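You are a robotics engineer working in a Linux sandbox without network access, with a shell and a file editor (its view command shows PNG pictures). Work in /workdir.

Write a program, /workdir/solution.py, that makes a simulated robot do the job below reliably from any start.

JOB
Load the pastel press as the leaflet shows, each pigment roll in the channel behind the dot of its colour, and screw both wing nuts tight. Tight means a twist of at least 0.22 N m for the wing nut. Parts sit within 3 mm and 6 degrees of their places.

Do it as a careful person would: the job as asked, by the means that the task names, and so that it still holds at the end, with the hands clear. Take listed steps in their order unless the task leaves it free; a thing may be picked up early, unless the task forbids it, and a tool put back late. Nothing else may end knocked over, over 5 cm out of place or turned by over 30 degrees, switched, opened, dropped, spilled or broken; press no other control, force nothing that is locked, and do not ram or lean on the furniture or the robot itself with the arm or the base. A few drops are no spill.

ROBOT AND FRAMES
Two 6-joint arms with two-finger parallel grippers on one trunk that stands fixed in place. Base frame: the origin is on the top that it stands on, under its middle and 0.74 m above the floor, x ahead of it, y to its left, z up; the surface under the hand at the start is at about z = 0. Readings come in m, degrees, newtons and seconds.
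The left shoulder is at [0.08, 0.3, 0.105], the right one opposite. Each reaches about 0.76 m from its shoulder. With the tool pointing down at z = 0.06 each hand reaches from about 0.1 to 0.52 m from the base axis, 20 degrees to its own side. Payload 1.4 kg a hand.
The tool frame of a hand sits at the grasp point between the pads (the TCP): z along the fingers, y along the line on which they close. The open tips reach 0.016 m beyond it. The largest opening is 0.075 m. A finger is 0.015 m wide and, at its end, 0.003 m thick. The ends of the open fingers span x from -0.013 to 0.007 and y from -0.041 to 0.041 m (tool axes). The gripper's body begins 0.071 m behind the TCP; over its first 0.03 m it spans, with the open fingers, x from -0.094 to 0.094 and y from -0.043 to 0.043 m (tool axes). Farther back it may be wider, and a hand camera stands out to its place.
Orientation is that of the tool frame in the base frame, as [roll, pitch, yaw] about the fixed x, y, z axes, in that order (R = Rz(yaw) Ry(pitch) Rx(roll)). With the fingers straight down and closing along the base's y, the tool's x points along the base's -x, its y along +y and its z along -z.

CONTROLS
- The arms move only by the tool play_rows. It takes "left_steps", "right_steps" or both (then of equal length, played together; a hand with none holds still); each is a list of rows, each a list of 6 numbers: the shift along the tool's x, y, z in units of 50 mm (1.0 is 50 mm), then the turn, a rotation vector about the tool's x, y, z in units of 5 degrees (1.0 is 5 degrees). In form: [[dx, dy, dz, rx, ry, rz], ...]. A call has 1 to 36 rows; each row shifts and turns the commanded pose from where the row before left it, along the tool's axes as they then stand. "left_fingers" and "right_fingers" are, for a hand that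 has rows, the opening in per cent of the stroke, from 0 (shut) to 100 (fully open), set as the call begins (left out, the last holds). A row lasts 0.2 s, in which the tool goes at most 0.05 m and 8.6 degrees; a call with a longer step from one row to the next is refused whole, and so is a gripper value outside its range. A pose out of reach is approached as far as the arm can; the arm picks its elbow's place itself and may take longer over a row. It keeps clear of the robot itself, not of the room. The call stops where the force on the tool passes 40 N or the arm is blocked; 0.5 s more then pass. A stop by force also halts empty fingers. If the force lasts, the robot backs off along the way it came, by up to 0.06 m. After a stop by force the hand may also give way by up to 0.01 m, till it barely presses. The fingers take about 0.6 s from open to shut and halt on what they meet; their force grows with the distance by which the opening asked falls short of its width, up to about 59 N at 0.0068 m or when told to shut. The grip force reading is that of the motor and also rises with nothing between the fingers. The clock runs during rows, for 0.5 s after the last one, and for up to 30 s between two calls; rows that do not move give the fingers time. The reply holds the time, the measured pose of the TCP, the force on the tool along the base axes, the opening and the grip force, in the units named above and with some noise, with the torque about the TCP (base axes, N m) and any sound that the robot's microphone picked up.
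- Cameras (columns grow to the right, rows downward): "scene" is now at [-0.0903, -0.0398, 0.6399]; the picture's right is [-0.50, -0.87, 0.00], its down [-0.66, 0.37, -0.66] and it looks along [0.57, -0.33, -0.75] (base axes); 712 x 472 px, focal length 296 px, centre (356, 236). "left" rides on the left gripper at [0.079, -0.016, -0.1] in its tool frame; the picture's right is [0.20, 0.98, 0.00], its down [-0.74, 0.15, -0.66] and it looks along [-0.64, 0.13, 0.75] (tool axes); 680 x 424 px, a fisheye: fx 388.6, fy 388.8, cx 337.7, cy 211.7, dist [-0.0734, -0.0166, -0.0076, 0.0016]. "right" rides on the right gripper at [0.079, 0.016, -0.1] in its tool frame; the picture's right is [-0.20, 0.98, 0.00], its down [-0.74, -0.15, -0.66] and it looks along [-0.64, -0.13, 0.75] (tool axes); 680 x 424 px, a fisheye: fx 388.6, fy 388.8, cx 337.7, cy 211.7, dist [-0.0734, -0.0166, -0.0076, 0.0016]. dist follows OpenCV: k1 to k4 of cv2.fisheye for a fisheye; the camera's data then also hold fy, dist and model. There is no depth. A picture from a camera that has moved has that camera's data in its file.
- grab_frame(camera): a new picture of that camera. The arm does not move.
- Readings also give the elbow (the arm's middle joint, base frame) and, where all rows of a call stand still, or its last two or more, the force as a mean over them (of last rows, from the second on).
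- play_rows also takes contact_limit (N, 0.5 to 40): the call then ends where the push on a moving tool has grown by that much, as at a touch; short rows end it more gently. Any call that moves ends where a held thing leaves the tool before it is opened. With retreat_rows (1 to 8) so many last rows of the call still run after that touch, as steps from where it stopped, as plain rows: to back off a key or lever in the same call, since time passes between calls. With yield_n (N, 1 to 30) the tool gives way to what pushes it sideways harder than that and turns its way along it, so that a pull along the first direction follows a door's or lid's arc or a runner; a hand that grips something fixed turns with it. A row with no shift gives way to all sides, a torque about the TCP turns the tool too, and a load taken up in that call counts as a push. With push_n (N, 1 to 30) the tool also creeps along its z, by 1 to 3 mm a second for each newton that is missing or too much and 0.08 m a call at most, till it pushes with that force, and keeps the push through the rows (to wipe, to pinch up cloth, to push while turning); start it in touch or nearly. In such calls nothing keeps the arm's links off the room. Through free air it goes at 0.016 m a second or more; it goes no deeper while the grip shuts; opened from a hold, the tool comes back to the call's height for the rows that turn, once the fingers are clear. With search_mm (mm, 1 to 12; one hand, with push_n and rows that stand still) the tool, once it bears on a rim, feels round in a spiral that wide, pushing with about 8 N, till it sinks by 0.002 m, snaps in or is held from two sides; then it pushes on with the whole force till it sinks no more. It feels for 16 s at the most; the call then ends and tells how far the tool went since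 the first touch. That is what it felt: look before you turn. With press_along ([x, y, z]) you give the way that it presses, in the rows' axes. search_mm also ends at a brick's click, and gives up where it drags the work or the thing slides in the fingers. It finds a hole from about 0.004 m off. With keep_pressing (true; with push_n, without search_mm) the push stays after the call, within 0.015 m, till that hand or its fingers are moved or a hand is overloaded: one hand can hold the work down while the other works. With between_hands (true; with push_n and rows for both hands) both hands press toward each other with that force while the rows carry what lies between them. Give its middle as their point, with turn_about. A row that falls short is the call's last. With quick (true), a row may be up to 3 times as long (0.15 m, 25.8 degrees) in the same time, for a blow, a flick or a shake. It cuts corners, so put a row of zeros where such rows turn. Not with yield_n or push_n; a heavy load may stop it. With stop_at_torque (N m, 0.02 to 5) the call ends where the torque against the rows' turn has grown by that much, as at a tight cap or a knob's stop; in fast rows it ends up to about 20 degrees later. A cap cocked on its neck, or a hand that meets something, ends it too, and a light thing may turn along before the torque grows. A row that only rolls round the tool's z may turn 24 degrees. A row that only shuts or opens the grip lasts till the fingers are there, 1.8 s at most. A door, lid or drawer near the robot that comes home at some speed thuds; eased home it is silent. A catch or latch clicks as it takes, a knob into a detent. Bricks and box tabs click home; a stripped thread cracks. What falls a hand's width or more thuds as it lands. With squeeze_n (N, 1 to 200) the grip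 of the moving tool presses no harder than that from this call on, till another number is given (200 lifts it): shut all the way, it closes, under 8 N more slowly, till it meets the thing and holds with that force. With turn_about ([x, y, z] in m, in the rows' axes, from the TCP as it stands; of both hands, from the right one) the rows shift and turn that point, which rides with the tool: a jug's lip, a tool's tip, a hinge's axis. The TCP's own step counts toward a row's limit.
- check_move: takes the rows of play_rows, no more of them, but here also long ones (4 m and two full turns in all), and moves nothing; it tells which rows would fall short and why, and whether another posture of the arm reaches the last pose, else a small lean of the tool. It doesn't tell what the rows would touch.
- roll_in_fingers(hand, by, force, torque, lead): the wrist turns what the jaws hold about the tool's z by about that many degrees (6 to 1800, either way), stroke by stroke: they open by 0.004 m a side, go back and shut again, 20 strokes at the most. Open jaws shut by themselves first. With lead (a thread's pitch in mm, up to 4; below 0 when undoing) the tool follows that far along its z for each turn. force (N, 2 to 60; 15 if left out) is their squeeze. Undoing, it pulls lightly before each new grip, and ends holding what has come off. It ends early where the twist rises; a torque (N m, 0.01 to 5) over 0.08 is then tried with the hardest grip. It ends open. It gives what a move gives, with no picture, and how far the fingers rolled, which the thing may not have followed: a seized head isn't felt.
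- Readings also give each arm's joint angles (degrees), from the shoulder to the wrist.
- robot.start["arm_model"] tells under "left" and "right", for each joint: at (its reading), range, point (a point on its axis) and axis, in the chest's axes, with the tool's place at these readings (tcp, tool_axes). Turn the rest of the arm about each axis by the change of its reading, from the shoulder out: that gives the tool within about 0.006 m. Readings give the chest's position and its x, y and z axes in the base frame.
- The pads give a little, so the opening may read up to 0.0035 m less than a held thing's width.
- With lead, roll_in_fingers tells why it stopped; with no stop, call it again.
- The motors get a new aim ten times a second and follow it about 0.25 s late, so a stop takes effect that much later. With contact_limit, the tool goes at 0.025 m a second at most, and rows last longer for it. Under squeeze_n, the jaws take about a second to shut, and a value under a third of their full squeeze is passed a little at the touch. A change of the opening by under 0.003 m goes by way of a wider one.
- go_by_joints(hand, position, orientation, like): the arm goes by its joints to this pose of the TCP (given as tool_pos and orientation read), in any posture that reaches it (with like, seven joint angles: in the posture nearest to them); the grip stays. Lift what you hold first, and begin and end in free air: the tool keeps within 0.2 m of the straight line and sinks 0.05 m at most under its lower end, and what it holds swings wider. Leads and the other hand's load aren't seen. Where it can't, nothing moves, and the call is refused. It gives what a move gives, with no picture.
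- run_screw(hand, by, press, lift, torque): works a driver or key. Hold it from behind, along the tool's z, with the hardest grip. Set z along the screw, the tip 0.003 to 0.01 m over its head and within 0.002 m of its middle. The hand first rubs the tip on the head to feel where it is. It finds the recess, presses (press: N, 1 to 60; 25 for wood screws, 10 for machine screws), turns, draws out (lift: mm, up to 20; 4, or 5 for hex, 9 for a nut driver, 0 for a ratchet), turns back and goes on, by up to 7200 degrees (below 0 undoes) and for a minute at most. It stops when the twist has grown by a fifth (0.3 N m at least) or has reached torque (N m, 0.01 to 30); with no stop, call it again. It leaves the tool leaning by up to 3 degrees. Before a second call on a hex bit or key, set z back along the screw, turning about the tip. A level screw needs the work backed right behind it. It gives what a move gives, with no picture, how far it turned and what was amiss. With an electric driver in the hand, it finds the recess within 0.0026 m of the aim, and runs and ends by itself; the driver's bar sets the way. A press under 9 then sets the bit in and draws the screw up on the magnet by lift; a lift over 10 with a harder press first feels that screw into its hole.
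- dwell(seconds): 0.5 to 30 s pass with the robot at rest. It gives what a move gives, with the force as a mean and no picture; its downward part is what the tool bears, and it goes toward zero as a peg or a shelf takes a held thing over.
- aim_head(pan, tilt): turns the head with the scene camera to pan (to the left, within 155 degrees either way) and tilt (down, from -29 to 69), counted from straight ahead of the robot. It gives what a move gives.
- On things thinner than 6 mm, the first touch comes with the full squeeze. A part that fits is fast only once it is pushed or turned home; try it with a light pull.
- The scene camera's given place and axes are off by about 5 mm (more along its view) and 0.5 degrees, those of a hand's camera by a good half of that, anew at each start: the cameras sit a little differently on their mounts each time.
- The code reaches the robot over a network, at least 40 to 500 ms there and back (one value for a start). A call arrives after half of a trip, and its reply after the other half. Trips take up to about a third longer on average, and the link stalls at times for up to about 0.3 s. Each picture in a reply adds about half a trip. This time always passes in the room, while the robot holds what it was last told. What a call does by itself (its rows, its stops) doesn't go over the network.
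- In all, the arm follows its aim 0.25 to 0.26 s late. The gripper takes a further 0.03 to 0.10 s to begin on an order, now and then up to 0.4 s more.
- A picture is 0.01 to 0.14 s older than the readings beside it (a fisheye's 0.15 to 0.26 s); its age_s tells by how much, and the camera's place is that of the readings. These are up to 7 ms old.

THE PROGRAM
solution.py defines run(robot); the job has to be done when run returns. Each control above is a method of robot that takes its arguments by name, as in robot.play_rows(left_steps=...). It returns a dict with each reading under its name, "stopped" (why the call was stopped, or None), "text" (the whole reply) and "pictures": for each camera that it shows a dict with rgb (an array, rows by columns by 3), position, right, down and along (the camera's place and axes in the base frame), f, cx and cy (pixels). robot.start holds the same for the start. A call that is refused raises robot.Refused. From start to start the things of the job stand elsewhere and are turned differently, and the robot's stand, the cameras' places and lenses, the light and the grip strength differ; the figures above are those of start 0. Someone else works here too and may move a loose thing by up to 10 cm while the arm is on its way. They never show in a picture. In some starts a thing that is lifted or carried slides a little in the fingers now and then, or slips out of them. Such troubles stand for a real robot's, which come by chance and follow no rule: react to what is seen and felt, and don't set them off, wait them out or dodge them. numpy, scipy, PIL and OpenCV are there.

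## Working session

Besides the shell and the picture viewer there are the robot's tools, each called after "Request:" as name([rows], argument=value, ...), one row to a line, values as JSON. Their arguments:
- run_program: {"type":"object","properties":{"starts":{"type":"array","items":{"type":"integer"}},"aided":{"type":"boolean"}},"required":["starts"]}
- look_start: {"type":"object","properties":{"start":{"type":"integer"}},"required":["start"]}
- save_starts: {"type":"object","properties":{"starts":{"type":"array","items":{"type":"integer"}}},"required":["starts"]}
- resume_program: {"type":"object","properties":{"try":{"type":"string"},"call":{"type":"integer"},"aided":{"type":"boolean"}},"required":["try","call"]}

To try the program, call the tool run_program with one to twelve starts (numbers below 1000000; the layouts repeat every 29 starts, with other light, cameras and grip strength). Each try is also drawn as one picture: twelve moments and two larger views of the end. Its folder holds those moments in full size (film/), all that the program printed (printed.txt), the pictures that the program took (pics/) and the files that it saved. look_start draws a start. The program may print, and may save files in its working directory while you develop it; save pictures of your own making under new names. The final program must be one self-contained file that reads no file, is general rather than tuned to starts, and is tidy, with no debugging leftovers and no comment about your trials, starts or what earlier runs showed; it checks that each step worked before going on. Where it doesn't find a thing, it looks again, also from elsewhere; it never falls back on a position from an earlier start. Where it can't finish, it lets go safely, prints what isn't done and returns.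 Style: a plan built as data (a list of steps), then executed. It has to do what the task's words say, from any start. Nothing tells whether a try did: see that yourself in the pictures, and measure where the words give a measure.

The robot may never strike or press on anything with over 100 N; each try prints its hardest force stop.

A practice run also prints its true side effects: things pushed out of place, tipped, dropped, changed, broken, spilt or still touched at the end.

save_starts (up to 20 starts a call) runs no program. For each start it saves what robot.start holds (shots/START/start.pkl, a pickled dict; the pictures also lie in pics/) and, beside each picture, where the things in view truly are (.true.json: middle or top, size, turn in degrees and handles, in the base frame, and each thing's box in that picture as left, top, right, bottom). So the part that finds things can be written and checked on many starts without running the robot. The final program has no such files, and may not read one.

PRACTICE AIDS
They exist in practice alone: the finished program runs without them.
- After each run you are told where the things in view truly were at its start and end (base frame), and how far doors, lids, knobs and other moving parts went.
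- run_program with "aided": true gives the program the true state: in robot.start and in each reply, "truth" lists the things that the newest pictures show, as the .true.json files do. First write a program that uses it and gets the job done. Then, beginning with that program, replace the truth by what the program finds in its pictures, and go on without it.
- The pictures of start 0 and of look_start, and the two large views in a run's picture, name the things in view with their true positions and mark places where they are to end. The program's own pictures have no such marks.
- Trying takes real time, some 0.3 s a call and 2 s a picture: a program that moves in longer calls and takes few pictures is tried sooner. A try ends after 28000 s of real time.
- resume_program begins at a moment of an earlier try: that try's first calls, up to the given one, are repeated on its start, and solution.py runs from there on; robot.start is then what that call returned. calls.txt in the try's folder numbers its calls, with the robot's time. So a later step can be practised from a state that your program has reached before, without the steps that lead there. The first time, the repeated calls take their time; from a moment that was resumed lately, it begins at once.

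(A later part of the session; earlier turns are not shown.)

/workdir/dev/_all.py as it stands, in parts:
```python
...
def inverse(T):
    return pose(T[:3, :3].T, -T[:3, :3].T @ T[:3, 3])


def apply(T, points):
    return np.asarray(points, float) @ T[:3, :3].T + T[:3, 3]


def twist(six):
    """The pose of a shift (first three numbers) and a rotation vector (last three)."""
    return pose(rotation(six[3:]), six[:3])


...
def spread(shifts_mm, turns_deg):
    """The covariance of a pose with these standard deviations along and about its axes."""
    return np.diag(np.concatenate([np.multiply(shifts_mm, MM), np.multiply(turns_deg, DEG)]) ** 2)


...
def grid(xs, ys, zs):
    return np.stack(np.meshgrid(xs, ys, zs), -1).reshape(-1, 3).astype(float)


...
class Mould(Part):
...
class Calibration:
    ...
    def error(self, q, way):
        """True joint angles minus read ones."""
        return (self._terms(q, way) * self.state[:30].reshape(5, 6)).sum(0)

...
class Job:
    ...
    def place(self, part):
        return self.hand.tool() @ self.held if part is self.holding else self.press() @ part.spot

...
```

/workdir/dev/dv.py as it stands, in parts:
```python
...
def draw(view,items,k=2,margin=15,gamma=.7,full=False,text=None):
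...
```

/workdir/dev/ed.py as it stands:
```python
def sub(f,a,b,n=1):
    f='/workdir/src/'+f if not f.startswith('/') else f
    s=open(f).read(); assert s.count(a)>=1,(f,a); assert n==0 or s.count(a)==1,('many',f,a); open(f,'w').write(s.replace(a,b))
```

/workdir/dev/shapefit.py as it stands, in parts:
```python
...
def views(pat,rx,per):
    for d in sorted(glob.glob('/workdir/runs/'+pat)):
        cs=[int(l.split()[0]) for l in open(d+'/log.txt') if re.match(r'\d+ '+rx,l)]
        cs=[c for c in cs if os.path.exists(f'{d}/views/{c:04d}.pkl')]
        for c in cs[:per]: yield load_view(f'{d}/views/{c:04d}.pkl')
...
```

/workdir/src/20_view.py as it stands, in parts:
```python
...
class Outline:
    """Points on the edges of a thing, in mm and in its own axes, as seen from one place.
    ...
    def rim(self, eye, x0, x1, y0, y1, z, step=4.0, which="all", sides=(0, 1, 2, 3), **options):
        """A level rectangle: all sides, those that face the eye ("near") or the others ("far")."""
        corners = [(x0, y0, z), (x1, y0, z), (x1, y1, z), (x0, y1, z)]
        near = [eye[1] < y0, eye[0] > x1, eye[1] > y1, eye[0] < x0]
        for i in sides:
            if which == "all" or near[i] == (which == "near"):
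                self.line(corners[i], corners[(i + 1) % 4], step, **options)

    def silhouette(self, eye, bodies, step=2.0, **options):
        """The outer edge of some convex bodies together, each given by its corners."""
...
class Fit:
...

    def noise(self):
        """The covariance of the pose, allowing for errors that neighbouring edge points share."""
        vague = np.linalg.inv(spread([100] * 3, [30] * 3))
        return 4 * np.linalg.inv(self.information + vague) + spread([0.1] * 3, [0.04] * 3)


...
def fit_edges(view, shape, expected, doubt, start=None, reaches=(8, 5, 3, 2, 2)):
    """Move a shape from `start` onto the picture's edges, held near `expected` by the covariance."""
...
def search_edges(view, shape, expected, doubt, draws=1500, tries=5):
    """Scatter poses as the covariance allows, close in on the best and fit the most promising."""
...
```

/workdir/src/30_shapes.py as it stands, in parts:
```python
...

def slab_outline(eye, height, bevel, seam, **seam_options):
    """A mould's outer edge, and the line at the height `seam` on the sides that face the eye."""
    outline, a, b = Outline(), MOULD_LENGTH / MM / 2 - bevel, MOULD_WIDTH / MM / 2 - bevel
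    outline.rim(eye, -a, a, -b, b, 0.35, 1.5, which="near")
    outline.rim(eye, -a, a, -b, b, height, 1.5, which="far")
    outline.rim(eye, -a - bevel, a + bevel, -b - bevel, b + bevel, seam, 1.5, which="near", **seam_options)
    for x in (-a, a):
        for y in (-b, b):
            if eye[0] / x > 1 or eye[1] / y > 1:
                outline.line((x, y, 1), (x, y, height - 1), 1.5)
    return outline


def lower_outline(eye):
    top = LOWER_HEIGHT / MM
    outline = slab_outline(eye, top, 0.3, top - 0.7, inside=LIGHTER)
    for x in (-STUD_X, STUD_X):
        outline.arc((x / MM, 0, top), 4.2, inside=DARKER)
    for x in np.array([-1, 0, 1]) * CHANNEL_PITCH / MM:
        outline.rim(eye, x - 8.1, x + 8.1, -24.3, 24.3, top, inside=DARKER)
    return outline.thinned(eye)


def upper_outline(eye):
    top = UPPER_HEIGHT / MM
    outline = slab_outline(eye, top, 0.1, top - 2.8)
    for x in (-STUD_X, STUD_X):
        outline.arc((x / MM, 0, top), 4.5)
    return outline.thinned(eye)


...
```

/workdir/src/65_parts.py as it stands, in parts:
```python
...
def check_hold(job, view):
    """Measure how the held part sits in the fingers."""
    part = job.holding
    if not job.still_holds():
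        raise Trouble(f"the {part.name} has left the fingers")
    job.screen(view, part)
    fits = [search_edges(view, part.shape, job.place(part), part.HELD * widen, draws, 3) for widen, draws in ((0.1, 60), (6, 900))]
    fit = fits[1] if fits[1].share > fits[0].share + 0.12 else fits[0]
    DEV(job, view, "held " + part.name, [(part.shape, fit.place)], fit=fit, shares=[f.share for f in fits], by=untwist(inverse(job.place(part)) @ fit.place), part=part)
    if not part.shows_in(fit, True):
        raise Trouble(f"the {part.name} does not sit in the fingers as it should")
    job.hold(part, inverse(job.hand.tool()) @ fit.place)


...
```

```bash
cd /workdir; grep -h "held lower\|held upper" runs/027_start179/log.txt runs/027_start183/log.txt runs/027_start187/log.txt | cut -c1-190 | awk '{ if ($5<0.55 || NR%6==0) print }' | head -40
```

```text
95 held lower mould share 0.56 n 222 shares=[0.556 0.555] by=[-0.  0. -0. -0. -0.  0.] true=[ 0.3 -1.1  2.2]
126 held lower mould share 0.59 n 222 shares=[0.585 0.582] by=[-0.  0.  0.  0.  0.  0.] true=[ 0.9 -2.3  0.9]
162 held lower mould share 0.66 n 223 shares=[0.656 0.658] by=[-0.  -0.1 -0.   0.   0.  -0.1] true=[ 1.  -1.4 -0.3]
188 held lower mould share 0.66 n 222 shares=[0.659 0.659] by=[ 0. -0. -0.  0. -0. -0.] true=[ 0.6 -1.3 -1. ]
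284 held upper mould share 0.67 n 144 shares=[0.671 0.671] by=[-0.   0.  -0.   0.   0.1  0.1] true=[ 1.3 -2.1 -0.7]
70 held lower mould share 0.65 n 220 shares=[0.647 0.647] by=[ 0.1 -0.  -0.   0.  -0.  -0. ] true=[ 1.6  0.3 -1.1]
106 held lower mould share 0.66 n 226 shares=[0.659 0.658] by=[-0.1 -0.1  0.   0.1 -0.  -0. ] true=[ 1.7  0.2 -0.6]
140 held lower mould share 0.61 n 224 shares=[0.61  0.633] by=[-0.   0.  -0.3 -0.   0.6 -0. ] true=[ 1.9 -0.6 -1.3]
173 held lower mould share 0.65 n 222 shares=[0.65  0.649] by=[ 0. -0.  0.  0. -0. -0.] true=[ 2.6 -0.4 -1. ]
207 held lower mould share 0.64 n 220 shares=[0.636 0.637] by=[ 0. -0. -0. -0.  0.  0.] true=[ 2.3  0.1 -0.9]
289 held upper mould share 0.74 n 137 shares=[0.735 0.776] by=[ 0.1 -0.3 -0.7 -0.1 -0.  -0.1] true=[-0.3  4.6 -1.7]
```

```bash
cd /workdir; cat > /tmp/t2.py <<'EOF'
import sys; sys.path.insert(0,'/workdir/dev')
from shapefit import *
rng=np.random.default_rng(1)
for word,shape in(('lower',lower_outline),('upper',upper_outline)):
    R=[]; t0=time.time()
    for v,kw in list(views('027_start*','held '+word,3)):
        ref=fit_edges(v,shape,kw['items'][0],spread([3]*3,[2]*3))
        if ref.share<.6: continue
        for amp in(.3,1):
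            d=np.r_[rng.uniform(-8,8)*MM,0,rng.uniform(-4,4)*MM,0,rng.uniform(-12,12)*DEG,0]*amp
            P=ref.place@twist(d)
            fits=[search_edges(v,shape,P,Mould.HELD*w,n,3) for w,n in((.1,60),(6,900))]
            f=fits[1] if fits[1].share>fits[0].share+.12 else fits[0]
            g=max(fits,key=lambda f:f.share*f.count)
            e=[np.abs(apply(inverse(ref.place)@h.place,grid((-.068,.068),0,0))-grid((-.068,.068),0,0)).max()/MM for h in(f,g)]
            R.append(e)
            if max(e)>.6: print(word,np.round(e,1),six(twist(d)).round(0),[(round(f.share,2),f.count) for f in fits],round(ref.share,2),ref.count)
    print(word,len(R),(np.array(R)>.6).sum(0),(time.time()-t0)/len(R))
EOF
python /tmp/t2.py
```

```text
lower [1. 0.] [ 7.  0. -2.  0. -2.  0.] [(0.63, 232), (0.73, 232)] 0.73 231
lower [20.   5.5] [-4.  0. -3.  0. 11.  0.] [(0.5, 139), (0.57, 233)] 0.76 228
lower [3.6 3.6] [-7.  0.  1.  0.  8.  0.] [(0.43, 148), (0.71, 220)] 0.78 225
lower [4.7 4.7] [ 5.  0. -2.  0.  7.  0.] [(0.41, 99), (0.56, 148)] 0.7 170
lower 60 [4 3] 0.265878168741862
upper [0.2 5.4] [-2.  0. -0.  0. -3.  0.] [(0.67, 135), (0.74, 134)] 0.68 133
upper [3.2 3.2] [ 2.  0. -2.  0. -6.  0.] [(0.27, 152), (0.73, 130)] 0.68 133
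upper [0.1 2.6] [-1.  0. -1.  0.  2.  0.] [(0.73, 134), (0.76, 132)] 0.72 132
upper [0.7 0.7] [  2.   0.   1.   0. -11.   0.] [(0.38, 182), (0.74, 135)] 0.72 132
upper [2.6 2.6] [-8.  0. -3.  0. 11.  0.] [(0.14, 150), (0.58, 165)] 0.72 157
upper 48 [3 5] 0.22040962676207224
```

```bash
cd /workdir; cat > /tmp/t3.py <<'EOF'
import sys; sys.path.insert(0,'/workdir/dev')
from shapefit import *
ims=[]
for word,shape,name,mid in(('upper',upper_outline,'steel-backed upper mould',(0,0,.01)),):
    for v,kw in list(views('027_start*','held '+word,3)):
        ref=fit_edges(v,shape,kw['items'][0],spread([3]*3,[2]*3))
        f=search_edges(v,shape,ref.place,Mould.HELD*3,1500,6)
        e=np.abs(apply(inverse(ref.place)@f.place,grid((-.068,.068),0,0))-grid((-.068,.068),0,0)).max()/MM
        if e>.6:
            print(e,ref.share,ref.count,f.share,f.count,error(v,kw,ref.place,name,mid),error(v,kw,f.place,name,mid))
            ims.append(draw(v,[(shape,ref.place),(shape,f.place)],k=2,full=True,gamma=.8)[:600,150:1100])
cv2.imwrite('v/a.png',np.vstack(ims[:3]))
EOF
python /tmp/t3.py
```

```text
0.7978632611075466 0.6836221186136552 133 0.6985813542559803 138 (array([ 0.01,  1.4 , 16.64]), np.float64(0.24439310402548786)) (array([-0.  ,  1.83, 16.59]), np.float64(0.5498282938005563))
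2.5229850898406134 0.7200249660617468 132 0.7621021914767102 131 (array([-4.17,  1.62, 16.22]), np.float64(0.819552403935912)) (array([-4.09,  0.15, 16.24]), np.float64(1.7727541237410227))
```

View /workdir/v/a.png

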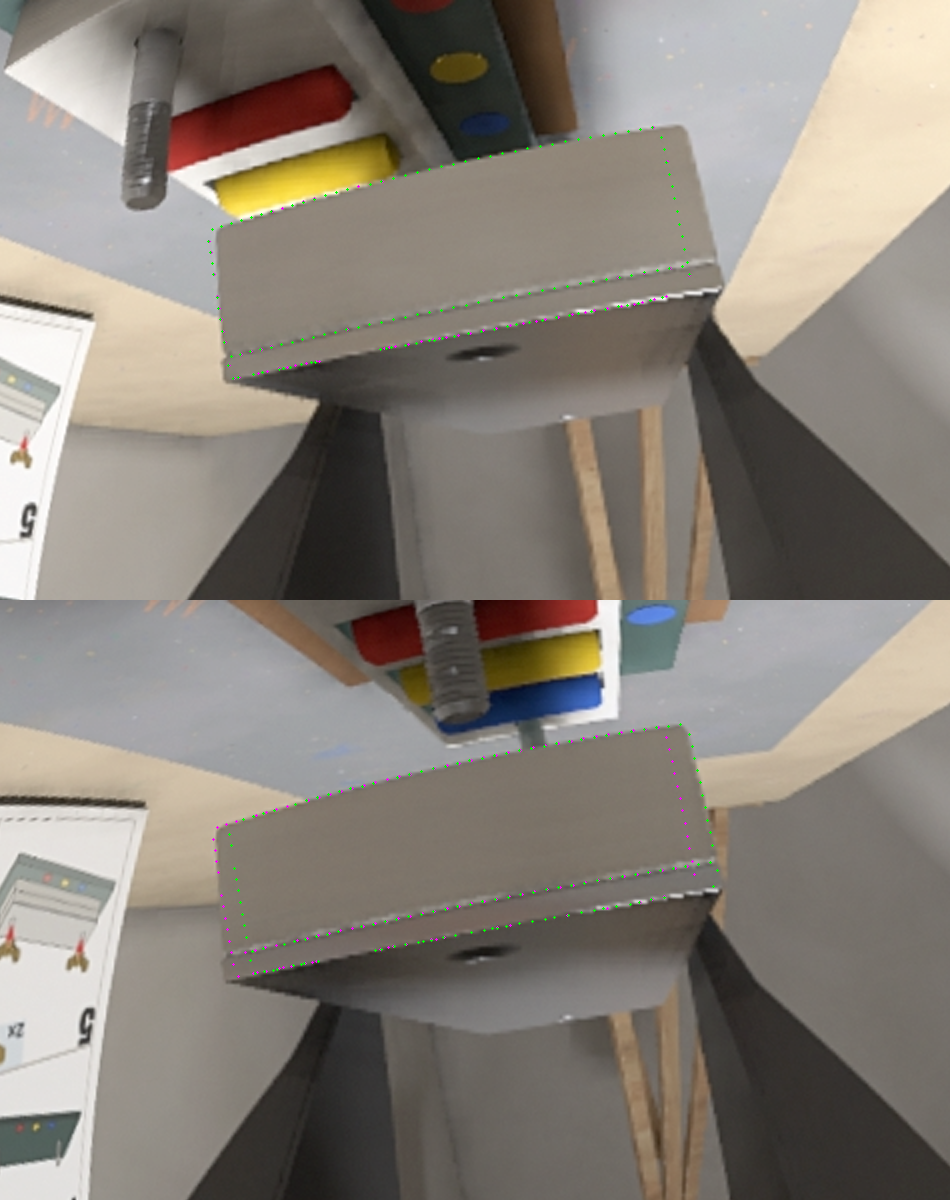

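```bash
cd /workdir; cat > /tmp/e1.py <<'EOF'
from ed import sub
f='30_shapes.py'
sub(f,'''def slab_outline(eye, height, bevel, seam, **seam_options):
    """A mould's outer edge, and the line at the height `seam` on the sides that face the eye."""''','''def slab_outline(eye, height, bevel, seams, **seam_options):
    """A mould's outer edge, and the lines at the heights `seams` on the sides that face the eye."""''')
sub(f,'''    outline.rim(eye, -a - bevel, a + bevel, -b - bevel, b + bevel, seam, 1.5, which="near", **seam_options)
''','''    for seam in seams:
        outline.rim(eye, -a - bevel, a + bevel, -b - bevel, b + bevel, seam, 1.5, which="near", **seam_options)
''')
sub(f,"0.3, top - 0.7, inside","0.3, [top - 0.7], inside"); sub(f,"0.1, top - 2.8)","0.1, [top - 0.3, top - 2.8])")
sub('20_view.py','''    def noise(self):''','''    def support(self):
        return self.share * self.count

    def noise(self):''')
sub('65_parts.py','''    fits = [search_edges(view, part.shape, job.place(part), part.HELD * widen, draws, 3) for widen, draws in ((0.1, 60), (6, 900))]
    fit = fits[1] if fits[1].share > fits[0].share + 0.12 else fits[0]
''','''    fit = search_edges(view, part.shape, job.place(part), part.HELD / 10, 60, 3)
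    for widen in (8, 2):
        slid = search_edges(view, part.shape, fit.place, part.HELD * widen, 900, 4)
        if slid.support() < 1.05 * fit.support() + 3:
            break
        fit = slid
''')
sub('65_parts.py',"shares=[f.share for f in fits], ","")
EOF
PYTHONPATH=dev python /tmp/e1.py; cat > /tmp/t2.py <<'EOF'
import sys; sys.path.insert(0,'/workdir/dev')
from shapefit import *
rng=np.random.default_rng(1)
def check(v,shape,P,H):
    fit=search_edges(v,shape,P,H/10,60,3)
    for widen in(8,2):
        slid=search_edges(v,shape,fit.place,H*widen,900,4)
        if slid.support()<1.05*fit.support()+3: break
        fit=slid
    return fit
for word,shape,name,mid in(('lower',lower_outline,'lower mould',(0,0,.009)),('upper',upper_outline,'steel-backed upper mould',(0,0,.01))):
    R=[]; t0=time.time()
    for v,kw in list(views('027_start*','held '+word,4)):
        if name not in kw['truth']: continue
        P=kw['items'][0]; e=error(v,kw,P,name,mid)[0]
        ref=check(v,shape,P,Mould.HELD)
        if np.abs(e).max()>5: print('was off',e,'now',error(v,kw,ref.place,name,mid)[0],ref.share,ref.count)
        for amp in(.4,1):
            d=np.r_[rng.uniform(-8,8)*MM,0,rng.uniform(-4,4)*MM,0,rng.uniform(-12,12)*DEG,0]*amp
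            f=check(v,shape,ref.place@twist(d),Mould.HELD)
            e=np.abs(apply(inverse(ref.place)@f.place,grid((-.068,.068),0,0))-grid((-.068,.068),0,0)).max()/MM
            R.append(e)
            if e>.6: print(word,np.round(e,1),six(twist(d)).round(0),(round(f.share,2),f.count),round(ref.share,2),ref.count)
    print(word,len(R),(np.array(R)>.6).sum(0),(time.time()-t0)/len(R))
EOF
python /tmp/t2.py
```

```text
lower 15.4 [-4.  0. -3.  0. 11.  0.] (0.5, 154) 0.74 224
lower 7.9 [-8.  0.  1.  0. 10.  0.] (0.47, 166) 0.58 171
lower 15.4 [  6.   0.  -1.   0. -11.   0.] (0.22, 257) 0.77 226
lower 88 3 0.44447348334572534
upper 1.0 [-8.  0. -3.  0. 11.  0.] (0.73, 204) 0.69 202
upper 1.5 [ 5.  0. -3.  0.  3.  0.] (0.74, 182) 0.73 186
was off [ 0.23 -0.48 16.43] now [-0.09 -0.37 16.67] 0.6957027967594963 132
upper 4.7 [-2.  0. -1.  0. -0.  0.] (0.75, 136) 0.7 132
upper 2.4 [ 0.  0. -0.  0.  1.  0.] (0.7, 168) 0.7 132
was off [-3.8   0.21 16.04] now [-4.08  0.37 16.15] 0.7221730483115028 135
upper 2.7 [-2.  0.  1.  0. -2.  0.] (0.75, 168) 0.72 135
upper 15.7 [ 7.  0.  0.  0. -5.  0.] (0.75, 175) 0.72 135
was off [-3.78  0.93 15.88] now [-1.38  0.29 15.86] 0.7200025001555005 168
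upper 0.7 [-2.  0. -0.  0. -1.  0.] (0.71, 167) 0.72 168
upper 3.7 [  2.   0.  -0.   0. -11.   0.] (0.73, 136) 0.72 168
upper 0.6 [ -5.   0.   1.   0. -11.   0.] (0.64, 201) 0.65 198
upper 1.1 [ 3.  0. -2.  0.  0.  0.] (0.56, 202) 0.6 195
upper 64 10 0.4332839176058769
```

```bash
cd /workdir; python - <<'EOF'
import glob,re,numpy as np
for d in sorted(glob.glob('runs/02[67]_start*')):
    last=None
    for l in open(d+'/log.txt'):
        m=re.match(r'(\d+) held (\w+ \w+).*share ([\d.]+) n (\d+).*by=\[([^\]]*)\].*true=\[([^\]]*)\]',l)
        if re.match(r'\d+ at ',l): last=None
        if m:
            by=np.array(m[5].split(),float); t=np.array(m[6].split(),float)
            if last is not None and (np.abs(by[:3]).max()>1.5 or abs(by[4])>2 and 'roll' not in l): print(d[-12:],m[1],m[2],m[3],m[4],by,'true',t)
            last=1
EOF
```

```text
026_start149 128 blue roll 0.82 44 [ 4.  -0.3 -3.9 -0.9  0.  -1.5] true [-0.2  1.4  1.4]
026_start149 151 red roll 0.90 45 [-3.6 -0.1 -4.5 -1.1  0.   0.8] true [ 0.7 -0.2  0.5]
026_start149 178 upper mould 0.75 136 [-0.5  0.2 -1.7  0.3  2.5  0.3] true [ 0.7 -1.1 -0.3]
026_start154 76 red roll 0.73 44 [ 5.2  0.1 -4.7  1.6  0.   1.5] true [-4.  -0.   3.8]
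026_start154 78 red roll 0.83 43 [-5.2  0.1  4.9 -0.1 -0.  -0.2] true [ 1.7 -0.3 -0.2]
026_start154 96 blue roll 0.87 44 [ 5.8  0.2 -5.4  0.6  0.   0.5] true [-3.  -0.3  1. ]
026_start154 117 yellow roll 0.85 44 [ 5.7 -0.  -6.3 -2.  -0.  -1.6] true [-4.2  0.6 -3.3]
026_start164 77 lower mould 0.61 231 [-1.2 -0.  -3.   0.   4.7 -0.1] true [ 1.5 -0.9 -0.8]
027_start179 78 lower mould 0.57 222 [-1.6  1.1 -5.8 -0.1 10.4 -1.4] true [-0.4 -1.5  2.2]
027_start179 206 yellow roll 0.87 37 [-1.1  0.  -3.3  0.2 -0.  -0.1] true [ 0.4 -0.5 -1. ]
027_start179 279 upper mould 0.76 145 [-2.  -0.  -7.2  0.1  4.8 -0. ] true [ 0.7 -1.   0. ]
027_start180 124 lower mould 0.65 230 [-0.8 -0.  -1.4 -0.1  2.3 -0. ] true [ 1.  -2.6 -1.5]
027_start183 247 blue roll 0.93 26 [ 2.6 -0.1  2.7 -0.1  0.  -0.2] true [ 3.6  0.4 -3.5]
027_start183 249 blue roll 0.90 28 [-3.1  0.1 -3.1 -2.1 -0.   1.6] true [0.1 0.1 0.2]
027_start183 267 yellow roll 0.75 28 [-3.8 -0.1 -3.4  0.3  0.   1.4] true [-3.1  0.2  2.1]
027_start183 269 yellow roll 0.92 26 [ 3.9  0.   3.5  0.9 -0.  -2.5] true [ 1.2  0.2 -0.2]
027_start185 111 red roll 0.81 30 [ 2.9  0.2 -2.5  1.9 -0.   1.7] true [-3.  -0.8  2.6]
027_start185 113 red roll 0.84 27 [-3.7 -0.3  3.5 -2.8  0.  -2.3] true [0.8 0.1 0.1]
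027_start185 134 blue roll 0.86 30 [-1.9  0.1 -2.2 -1.  -0.   0.6] true [-1.1  0.4  0.6]
027_start185 153 yellow roll 0.82 32 [ 4.9  0.2 -4.2  1.3  0.   1.7] true [-5.3 -0.4  3.2]
027_start185 155 yellow roll 0.93 27 [-4.8 -0.3  4.3 -1.4 -0.  -1.8] true [ 1.  -0.1  0.2]
027_start187 291 upper mould 0.76 149 [  0.1  -0.6 -17.3   0.1  11.5   0.8] true [-0.2 -0.5 16.4]
027_start188 185 blue roll 0.84 29 [-3.9  0.5 -3.4 -0.   0.  -0. ] true [-2.5  2.2  1.7]
027_start188 187 blue roll 0.91 29 [ 3.3 -0.1  2.9 -0.5  0.   0.8] true [-0.2  0.1 -0.4]
027_start188 205 yellow roll 0.88 28 [ 3.8 -0.4 -4.9 -0.   0.   0.1] true [-1.   0.7  0.9]
027_start188 207 yellow roll 0.92 28 [-2.6  0.3  3.5  2.  -0.   1.6] true [ 1.1 -1.2 -1.1]
027_start188 227 red roll 0.88 34 [-2.8  0.5 -3.8  4.8 -0.  -3.3] true [-0.8  1.3  2. ]
027_start188 229 red roll 0.82 31 [ 2.1 -0.3  2.9 -0.9 -0.   0.4] true [ 0.3 -0.9  0.2]
027_start189 183 red roll 0.77 26 [-3.9  0.   4.   1.2  0.   0.7] true [ 3.1 -3.6 -3.3]
027_start189 185 red roll 0.82 26 [ 2.5 -0.  -2.6 -0.3 -0.  -0.1] true [ 0.8 -1.5 -0.4]
027_start192 161 red roll 0.79 29 [-2.1  0.5 -2.7  1.7 -0.  -1.5] true [-0.8  1.   1. ]
027_start192 163 red roll 0.83 28 [ 1.7 -0.2  2.1 -1.6  0.   1.5] true [ 0.2 -0.8  0.3]
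027_start192 181 blue roll 0.88 28 [-3.   0.1 -2.6  1.3 -0.  -1.3] true [-2.4  0.9 -4.1]
027_start192 183 blue roll 0.93 27 [ 2.1  0.2  1.8 -0.9 -0.   1. ] true [ 0.5 -0.6 -0.2]
027_start192 290 first wing 0.82 39 [ 1.7 -0.1 -0.6  1.1 -0.5  0.3] true [-1.2 -2.7  0.8]
027_start198 134 red roll 0.83 28 [-3.3 -0.1 -2.8 -2.1 -0.   2.4] true [-2.9  0.   2.5]
027_start198 136 red roll 0.80 26 [ 3.9  0.   3.4 -0.3 -0.   0.6] true [1.  0.7 0.3]
```

```bash
cd /workdir; cat src/10_arm.py src/45_room.py; grep -n "nut plan\|TROUBLE\|track first" runs/027_start180/log.txt | cut -c1-200 | head -20
```

```text
# ---------------------------------------------------------------------------------- kinematics

class Arm:
    """The six joints of one arm, from the robot's own model of it."""

    JOINTS = [0, 1, 3, 4, 5, 6]
    MARGIN = np.array([3, 3, 8, 3, 6, 3]) * DEG

    def __init__(self, start, side):
        model, chest = start["arm_model"][side], np.array(start["chest position"])
        self.rest = np.array(model["at"])[self.JOINTS] * DEG
        self.low, self.high = np.array(model["range"])[self.JOINTS].T * DEG
        self.points = np.array(model["point"])[self.JOINTS] + chest
        self.axes = unit(np.array(model["axis"])[self.JOINTS])
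        self.rest_tool = pose(squared_up(np.array(model["tool_axes"]).T), model["tcp"] + chest)
        self.skews = [np.cross(np.eye(3), axis) for axis in self.axes]
        self.foot = self.points[0, :2]

        p, a = self.points, self.axes
        wrist = p[5] + a[5] * (a[5] @ (p[4] - p[5]))
        self.wrist = apply(inverse(self.rest_tool), wrist)
        _, heading, out, side_axis, ahead, below = self._wrist_axes(self.rest_tool)
        self.shoulder = np.array([(p[1] - p[0]) @ out, p[1, 2]])
        self.upper_arm = np.linalg.norm(np.cross(p[2] - p[1], side_axis))
        self.forearm = np.linalg.norm(np.cross(p[3] - p[2], side_axis))
        self.wrist_link = np.array([(wrist - p[3]) @ ahead, (wrist - p[3]) @ below])
        own_axes = [UP, side_axis, side_axis, side_axis, ahead, self.rest_tool[:3, 2]]
        self.signs = np.sign([axis @ own for axis, own in zip(a, own_axes)])
        self.rest_angles = self._angles(self.rest_tool)[0]

    def _wrist_axes(self, tool):
        wrist = apply(tool, self.wrist)
        heading = np.arctan2(wrist[1] - self.foot[1], wrist[0] - self.foot[0])
        out = np.array([np.cos(heading), np.sin(heading), 0.0])
        side_axis = np.array([-out[1], out[0], 0.0])
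        ahead = unit(cross(tool[:3, 2], side_axis))
        return wrist, heading, out, side_axis, ahead, cross(side_axis, ahead)

    def _angles(self, tool):
        wrist, heading, out, _, ahead, below = self._wrist_axes(tool)
        end = wrist - self.wrist_link[0] * ahead - self.wrist_link[1] * below
        r, z = (end[:2] - self.foot) @ out[:2] - self.shoulder[0], end[2] - self.shoulder[1]
        a, b, span = self.upper_arm, self.forearm, np.hypot(r, z)
        elbow = np.arccos(np.clip((span ** 2 - a * a - b * b) / (2 * a * b), -1, 1))
        shoulder = np.arctan2(-z, r) - np.arctan2(b * np.sin(elbow), a + b * np.cos(elbow))
        pitch = np.arctan2(-ahead[2], ahead @ out)
        back, along = -tool[:3, 0], tool[:3, 2]
        sway = np.arctan2(cross(below, along) @ ahead, below @ along)
        roll = np.arctan2(cross(ahead, back) @ along, ahead @ back)
        angles = np.array([heading, shoulder, elbow, pitch - shoulder - elbow, sway, roll])
        return angles, max(0.0, span - a - b)

    def solve(self, tool):
        """The joint angles for a tool pose, and by how much the arm is too short for it."""
        angles, short = self._angles(tool)
        return self.rest + self.signs * wrap(angles - self.rest_angles), short

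    def chain(self, q):
        """The tool pose at these joint angles, and each joint's place and axis."""
        R, t, places, axes = np.eye(3), np.zeros(3), [], []
        for point, axis, K, turn in zip(self.points, self.axes, self.skews, q - self.rest):
            places.append(R @ point + t)
            axes.append(R @ axis)
            step = np.eye(3) + np.sin(turn) * K + (1 - np.cos(turn)) * K @ K
            t = t + R @ (point - step @ point)
            R = R @ step
        return pose(R, t) @ self.rest_tool, np.array(places), np.array(axes)

    def tool(self, q):
        return self.chain(q)[0]

    def weight_torques(self, q):
        """Roughly what each joint bears of the arm's own weight, in N m."""
        tool, p, axes = self.chain(q)
        masses = [(1, 1.4, (p[1] + p[2]) / 2), (2, 1.0, (p[2] + p[3]) / 2), (3, 0.4, p[4]),
                  (5, 0.9, apply(tool, (-0.04, 0, -0.11)))]
        torques = np.zeros(6)
        for last, mass, centre in masses:
            lever = centre - p[:last + 1]
            torques[:last + 1] -= 9.81 * mass * (axes[:last + 1, 0] * lever[:, 1] - axes[:last + 1, 1] * lever[:, 0])
        return torques

    def room(self, q):
        """How far the joints are from their usable ends; below zero when one is beyond."""
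        return float(np.min(np.minimum(q - self.low, self.high - q) - self.MARGIN))


# ---------------------------------------------------------------------------------- clearances

def balls(a, b, radius):
    """A row of overlapping balls from one point to another: x, y, z and radius of each."""
    count = 2 + int(np.linalg.norm(np.subtract(b, a)) / (1.5 * radius))
    return np.column_stack([np.linspace(a, b, count), np.full(count, radius)])


def moved_balls(T, spheres):
    return np.column_stack([apply(T, spheres[:, :3]), spheres[:, 3]])


@cache
def hand_balls(side, opening_mm):
    """The gripper and its camera as balls in the tool's axes."""
    camera = (86, 17 if side == "right" else -17, -108)
    parts = [balls((-15, 0, -125), camera, 8), [(*camera, 17)], balls((-44, 0, -105), (-44, 0, -175), 32)]
    parts += [balls((-8, y, -76), (-82, y, -76), 15) for y in (-29, 0, 29)]
    for z, back, radius in ((13.5, -6.5, 2), (9, -11, 2.2), (3, -16, 2.6), (-4, -22, 3), (-12, -30, 4),
                            (-22, -38, 6), (-33, -52, 8), (-45, -80, 11), (-58, -100, 13)):
        for y in (opening_mm / 2 + radius, -opening_mm / 2 - radius):
            parts.append(balls((6.4 - radius, y, z), (back + radius, y, z), radius))
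    return np.vstack(parts) * MM


def arm_balls(arm, q, in_hand):
    """The links of an arm as balls, with those given in the tool's axes."""
    tool, p, axes = arm.chain(q)
    knuckle = p[2] + 0.06 * unit(cross(p[3] - p[2], axes[2])) + 0.015 * unit(p[3] - p[2])
    links = [(p[1], p[2], 0.042, 7), (p[2], knuckle, 0.056, 2), (knuckle, p[3], 0.04, 6), (p[3], p[4], 0.044, 3)]
    rows = [np.column_stack([a + np.arange(n)[:, None] / (n - 1) * (b - a), np.full(n, r)]) for a, b, r, n in links]
    return np.vstack(rows + [moved_balls(tool, in_hand)])


class Room:
    """What stands on the table, as boxes."""

    def __init__(self):
        self.boxes = {}
        self.put("table", np.eye(4), (-2000, -2000, -1000), (2000, 2000, 0))

    def put(self, name, place, low, high):
        """Enter a box by two corners, in mm and in the axes of `place`."""
        self.boxes[name] = (inverse(place @ shift(*np.add(low, high) * MM / 2))[:3], np.subtract(high, low) * MM / 2)

    def remove(self, name):
        self.boxes.pop(name, None)

    def gaps(self, spheres, ignore=()):
        """How far each of the balls is from the nearest box."""
        frames, halves = (np.array(x) for x in zip(*(box for name, box in self.boxes.items() if name not in ignore)))
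        beyond = np.abs(frames[..., :3] @ spheres[:, :3].T + frames[..., 3:]) - halves[..., None]
        distances = np.sqrt((np.maximum(beyond, 0) ** 2).sum(1)) + np.minimum(beyond.max(1), 0)
        return distances.min(0) - spheres[:, 3]

    def gap(self, spheres, ignore=()):
        return float(self.gaps(spheres, ignore).min())

    def gap_to(self, names, spheres):
        return self.gap(spheres, [name for name in self.boxes if name not in names])


41:35 track first wing nut share 0.90 n 78 by=[ 1.6  2.7  2.1 -0.3 -0.1 -0.2] true=[ 2.  -3.4  0.6]
43:37 track first wing nut share 0.87 n 57 by=[ 0.9  0.3  1.8  0.6  0.2 -1.3] true=[ 2.8 -4.  -1.1]
45:39 track first wing nut share 0.81 n 61 by=[ 0.6  0.2  0.  -0.2 -0.1  0.6] true=[ 3.3 -4.2 -1.2]
48:48 track first wing nut share 0.12 n 63 by=[ 6.2 -4.7  2.4 -0.  -0.   4.8] true=[  5.3 -20.6  -1.9]
51:50 track first wing nut share 0.92 n 77 by=[ 0.1 -1.3 -1.  -0.1 -0.1  0.1] true=[ 1.  -3.5  1.4]
54:52 track first wing nut share 0.96 n 78 by=[-0.1  0.9  0.9  0.2  0.2 -0.3] true=[ 1.8 -3.2  0.5]
56:54 track first wing nut share 0.86 n 58 by=[ 1.1  1.2  1.2 -0.9  0.  -1.6] true=[ 3.4 -3.8 -0.7]
58:56 track first wing nut share 0.77 n 61 by=[-0.9 -0.4  0.4  0.1 -0.   1. ] true=[ 2.8 -3.1 -1.1]
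61:65 track first wing nut share 0.14 n 65 by=[-8.2 -4.4 -5.  -0.2 -0.  10.2] true=[ 18.4 -18.5   5.5]
64:67 track first wing nut share 0.92 n 77 by=[ 0.3 -0.6 -1.1  0.4  0.5 -0.2] true=[ 1.  -3.2  1.9]
67:69 track first wing nut share 0.94 n 78 by=[-0.3  0.9  1.3 -0.2 -0.6  0.2] true=[ 1.9 -2.5  0.5]
69:71 track first wing nut share 0.89 n 57 by=[ 0.   1.2  0.7 -0.4  0.1 -1.4] true=[ 3.1 -2.3 -0.2]
71:73 track first wing nut share 0.80 n 61 by=[0.7 0.1 0.7 0.1 0.1 0.8] true=[ 3.4 -3.  -0.9]
74:84 track first wing nut share 0.15 n 66 by=[-8.3 -7.2 -4.8 -0.2 -0.  11. ] true=[ 19.  -18.1   5.3]
77:86 track first wing nut share 0.91 n 78 by=[ 0.3 -0.2 -0.3 -0.2 -0.1  0.2] true=[ 1.9 -2.8  1.3]
220:232 track first wing nut share 0.95 n 78 by=[-0.5  0.2  0.2 -0.   0.3 -0.4] true=[ 2.  -2.3  1.2]
221:232 nut plan merit=10.047 lean=30. span=170.
223:234 track first wing nut share 0.86 n 61 by=[-1.4 -0.8  1.6 -1.1  0.6 -1.7] true=[ 2.9 -3.4 -0.4]
224:234 TROUBLE why=screw the far wing nut tight: a pose is out of reach @ fit_nut>start_nut>pick>close_in>go
226:237 track first wing nut share 0.95 n 80 by=[ 1.3  1.1 -1.5  0.8 -0.2  1.8] true=[ 1.7 -2.3  1.1]
```

```bash
cd /workdir; grep -l "left the tool" runs/027*/log.txt; grep -h -B14 -A6 "STOP.*left the tool" runs/027*/log.txt | grep -v " fix " | cut -c1-170 | head -70; grep -h "ranges" runs/027*/log.txt | cut -c1-120 | sort | uniq | awk 'NR%3==0'
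```

```text
runs/027_start174/log.txt
runs/027_start192/log.txt
runs/027_start194/log.txt
395    turn left=17.157 twist=0.182 T=0.15 opening=3.
396    turn left=8.157 twist=0.436 T=0.61 opening=3.7
396 stroke lean=40. wings=83.446 turned=111.843 twist=0.436
399 on stud share 0.85 n 73 now=[ -0.1   0.8   0.4  -0.4   0.1 107.9] z=62.368 yaw=130.313
   STOP 402 stopped in row 3 (right hand): the torque grew by the amount asked; the commanded pose is now the measured one
402    swept left=119.847 twist=0. T=-0.06 opening=39.7
403    turn left=110.847 twist=0.234 T=0.22 opening=39.7
404    turn left=104.847 twist=0.301 T=0.19 opening=39.7
405    turn left=98.847 twist=0.344 T=0.21 opening=39.8
406    turn left=92.847 twist=0.353 T=0.41 opening=39.7
406 stroke lean=40. wings=79.553 turned=27.153 twist=0.353
409 on stud share 0.89 n 69 now=[ 1.1  0.2  0.1 -0.1  0.1  2.1] z=62.333 yaw=105.283
   STOP 411 stopped in row 12 (right hand): the held thing left the tool; the commanded pose is now the measured one
411 TROUBLE why=screw the far wing nut tight: stopped in row 12 (right hand): the held thing left the tool @ fit_nut>tighten>stroke>turn>run>_play>_take
412 ranges ranges=[[ 40. 120.] [ 35. 110.] [ 30. 100.] [ 45.  85.]]
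414 on stud share 0.90 n 69 now=[ 0.6  0.2  0.1 -0.   0.1 -2.2] z=62.448 yaw=103.044
   STOP 416 stopped in row 13 (right hand): the held thing left the tool; the commanded pose is now the measured one
416 TROUBLE why=screw the far wing nut tight: stopped in row 13 (right hand): the held thing left the tool @ fit_nut>tighten>stroke>turn>run>_play>_take
417 ranges ranges=[[ 40. 120.] [ 35. 110.] [ 30. 100.] [ 45.  85.]]
419 on stud share 0.85 n 67 now=[ 0.7  0.5  0.1  0.  -0.1 -2.5] z=62.542 yaw=100.554
   STOP 421 stopped in row 4 (right hand): the torque grew by the amount asked; the commanded pose is now the measured one
421    swept left=120.383 twist=0. T=0.25 opening=22.2
--
513 stroke lean=30. wings=21. turned=170. twist=0.051
517 on stud share 0.89 n 58 now=[-0.4  0.9 -0.1 -0.1 -0.1  1.6] z=61.702 yaw=119.507
   STOP 519 stopped in row 14 (right hand): the torque grew by the amount asked; the commanded pose is now the measured one
519    swept left=101.933 twist=0. T=0.02 opening=15.7
520    turn left=92.933 twist=0.646 T=0.52 opening=15.8
520 stroke lean=30. wings=21. turned=77.067 twist=0.646
522 on stud share 0.90 n 54 now=[ 1.1 -0.6  0.1 -0.1  0.1  6.4] z=61.491 yaw=37.326
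CHECKPOINT s13 522
STEP 13 try the far wing nut again cpu 72
522 ranges ranges=[[ 35. 110.] [ 30. 100.] [ 25.  70.] [ 45.  75.]]
524 on stud share 0.86 n 64 now=[ 0.8 -0.1 -0.4 -0.1  0.2  0.6] z=61.832 yaw=88.74
   STOP 526 stopped in row 14 (right hand): the held thing left the tool; the commanded pose is now the measured one
526 TROUBLE why=try the far wing nut again: stopped in row 14 (right hand): the held thing left the tool @ fit_nut>tighten>stroke>turn>run>_play>_take
527 ranges ranges=[[ 35. 110.] [ 30. 100.] [ 25.  70.] [ 45.  75.]]
529 on stud share 0.89 n 63 now=[ 0.9  0.1  0.3 -0.1  0.1  0.2] z=62.11 yaw=88.967
   STOP 531 stopped in row 4 (right hand): the torque grew by the amount asked; the commanded pose is now the measured one
531    swept left=112.259 twist=0. T=0.59 opening=22.2
--
512 stroke lean=35. wings=79.419 turned=68.935 twist=0.709
514 on stud share 0.87 n 55 now=[ 0.3 -0.6  0.  -0.3  0.2 69. ] z=61.427 yaw=136.248
CHECKPOINT s14 514
STEP 14 try the near wing nut again cpu 72
514 ranges ranges=[[ 30. 180.] [ 25. 180.] [ 35. 180.] [ 20. 180.]]
516 on stud share 0.90 n 70 now=[-0.3  1.4 -1.7 -0.  -0.1  1.6] z=60.755 yaw=169.37
   STOP 518 stopped in row 5 (right hand): the torque grew by the amount asked; the commanded pose is now the measured one
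518    swept left=178.489 twist=0. T=-0.17 opening=39.1
519    turn left=169.489 twist=0.366 T=0.23 opening=39.1
519 stroke lean=30. wings=75.954 turned=10.511 twist=0.366
522 on stud share 0.88 n 69 now=[-0.2 -0.8  0.6 -0.3  0.1 -0.4] z=61.271 yaw=158.483
   STOP 524 stopped in row 29 (right hand): the held thing left the tool; the commanded pose is now the measured one
524 TROUBLE why=try the near wing nut again: stopped in row 29 (right hand): the held thing left the tool @ fit_nut>tighten>stroke>turn>run>_play>_take
525 ranges ranges=[[ 30. 180.] [ 25. 180.] [ 35. 180.] [ 20. 180.]]
527 on stud share 0.90 n 69 now=[-0.2 -1.  -0.3 -0.1  0.1 -1.6] z=60.976 yaw=156.889
   STOP 529 stopped in row 5 (right hand): the torque grew by the amount asked; the commanded pose is now the measured one
529    swept left=165.178 twist=0. T=-0.02 opening=39.5
--
511 stroke lean=30. wings=76.669 turned=145.679 twist=0.026
514 on stud share 0.92 n 69 now=[ -0.5   1.5   0.6  -0.6   0.1 145.7] z=62.565 yaw=134.778
   STOP 517 stopped in row 3 (right hand): the torque grew by the amount asked; the commanded pose is now the measured one
517    swept left=147.514 twist=0. T=0.14 opening=39.7
518    turn left=138.514 twist=0.685 T=0.7 opening=39.4
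518 stroke lean=30. wings=76.687 turned=8.986 twist=0.685
520 on stud share 0.91 n 70 now=[ 1.6 -1.4 -0.7 -0.2  0.1  9.5] z=61.823 yaw=135.275
CHECKPOINT s14 520
STEP 14 try the near wing nut again cpu 71
520 ranges ranges=[[ 30. 180.] [ 25. 180.] [ 35. 180.] [ 20. 180.]]
522 on stud share 0.88 n 70 now=[ 0.3  2.  -1.2  0.1 -0.2  1. ] z=61.119 yaw=151.604
282 ranges ranges=[[ 35. 130.] [ 40. 130.] [ 30. 110.] [ 25.  90.]]
289 ranges ranges=[[ 30. 160.] [ 35. 160.] [ 40. 160.] [ 25. 150.]]
309 ranges ranges=[[ 40. 140.] [ 35. 130.] [ 30. 120.] [ 25. 100.]]
404 ranges ranges=[[ 30. 180.] [ 25. 180.] [ 35. 180.] [ 20. 180.]]
417 ranges ranges=[[ 40. 120.] [ 35. 110.] [ 30. 100.] [ 45.  85.]]
448 ranges ranges=[[ 30. 170.] [ 25. 170.] [ 35. 160.] [ 20. 170.]]
495 ranges ranges=[[ 30. 160.] [ 25. 160.] [ 35. 160.] [ 20. 150.]]
497 ranges ranges=[[ 40. 130.] [ 35. 120.] [ 30. 110.] [ 25.  90.]]
508 ranges ranges=[[ 30. 170.] [ 25. 170.] [ 35. 170.] [ 20. 170.]]
522 ranges ranges=[[ 35. 110.] [ 30. 100.] [ 25.  70.] [ 45.  75.]]
530 ranges ranges=[[ 30. 180.] [ 25. 180.] [ 35. 180.] [ 20. 180.]]
```

```bash
cd /workdir; cat > /tmp/t4.py <<'EOF'
import sys; sys.path.insert(0,'/workdir/dev')
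from shapefit import *
def mk(inside):
    def f(eye):
        o=Outline(); o.silhouette(eye,NUT_BODIES,1.5,inside=inside); return o
    return f
for tag,per in(('on stud',40),('held (first|second)',8),('track (first|second)',8)):
  for d in('027_start187','027_start189','027_start174','027_start192','027_start179'):
    V=list(views(d,tag,per)); out=[]
    for ins in((0,0,1),(-.35,0,1),(-.2,.3,1)):
        R=[fit_edges(v,mk(ins),kw['items'][0],spread([1.2,1.2,1.5],[.5,.5,20])).share for v,kw in V if kw['items']]
        out.append(np.percentile(R,[0,20,50]).round(2))
    print(tag[:8],d[-3:],len(V),*out)
EOF
python /tmp/t4.py
```

```text
on stud 187 21 [0.61 0.71 0.8 ] [0.8  0.83 0.86] [0.82 0.85 0.88]
on stud 189 5 [0.59 0.59 0.59] [0.91 0.92 0.92] [0.86 0.87 0.88]
on stud 174 40 [0.69 0.83 0.86] [0.83 0.86 0.89] [0.84 0.89 0.92]
on stud 192 40 [0.61 0.71 0.77] [0.84 0.87 0.88] [0.81 0.87 0.89]
on stud 179 31 [0.89 0.9  0.92] [0.78 0.88 0.9 ] [0.88 0.9  0.92]
held (fi 187 8 [0.67 0.73 0.77] [0.6  0.68 0.72] [0.63 0.74 0.75]
held (fi 189 3 [0.6  0.67 0.77] [0.54 0.61 0.71] [0.72 0.72 0.73]
held (fi 174 8 [0.67 0.69 0.76] [0.7  0.7  0.71] [0.69 0.72 0.76]
held (fi 192 8 [0.44 0.58 0.79] [0.72 0.75 0.76] [0.6  0.72 0.84]
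held (fi 179 6 [0.49 0.6  0.73] [0.59 0.67 0.87] [0.78 0.79 0.85]
track (f 187 8 [0.85 0.89 0.91] [0.89 0.89 0.91] [0.89 0.91 0.92]
track (f 189 7 [0.8  0.81 0.82] [0.87 0.88 0.9 ] [0.87 0.89 0.9 ]
track (f 174 6 [0.79 0.8  0.85] [0.87 0.88 0.89] [0.88 0.89 0.9 ]
track (f 192 8 [0.82 0.82 0.83] [0.87 0.87 0.88] [0.88 0.88 0.9 ]
track (f 179 6 [0.77 0.79 0.86] [0.86 0.87 0.88] [0.85 0.86 0.89]
```

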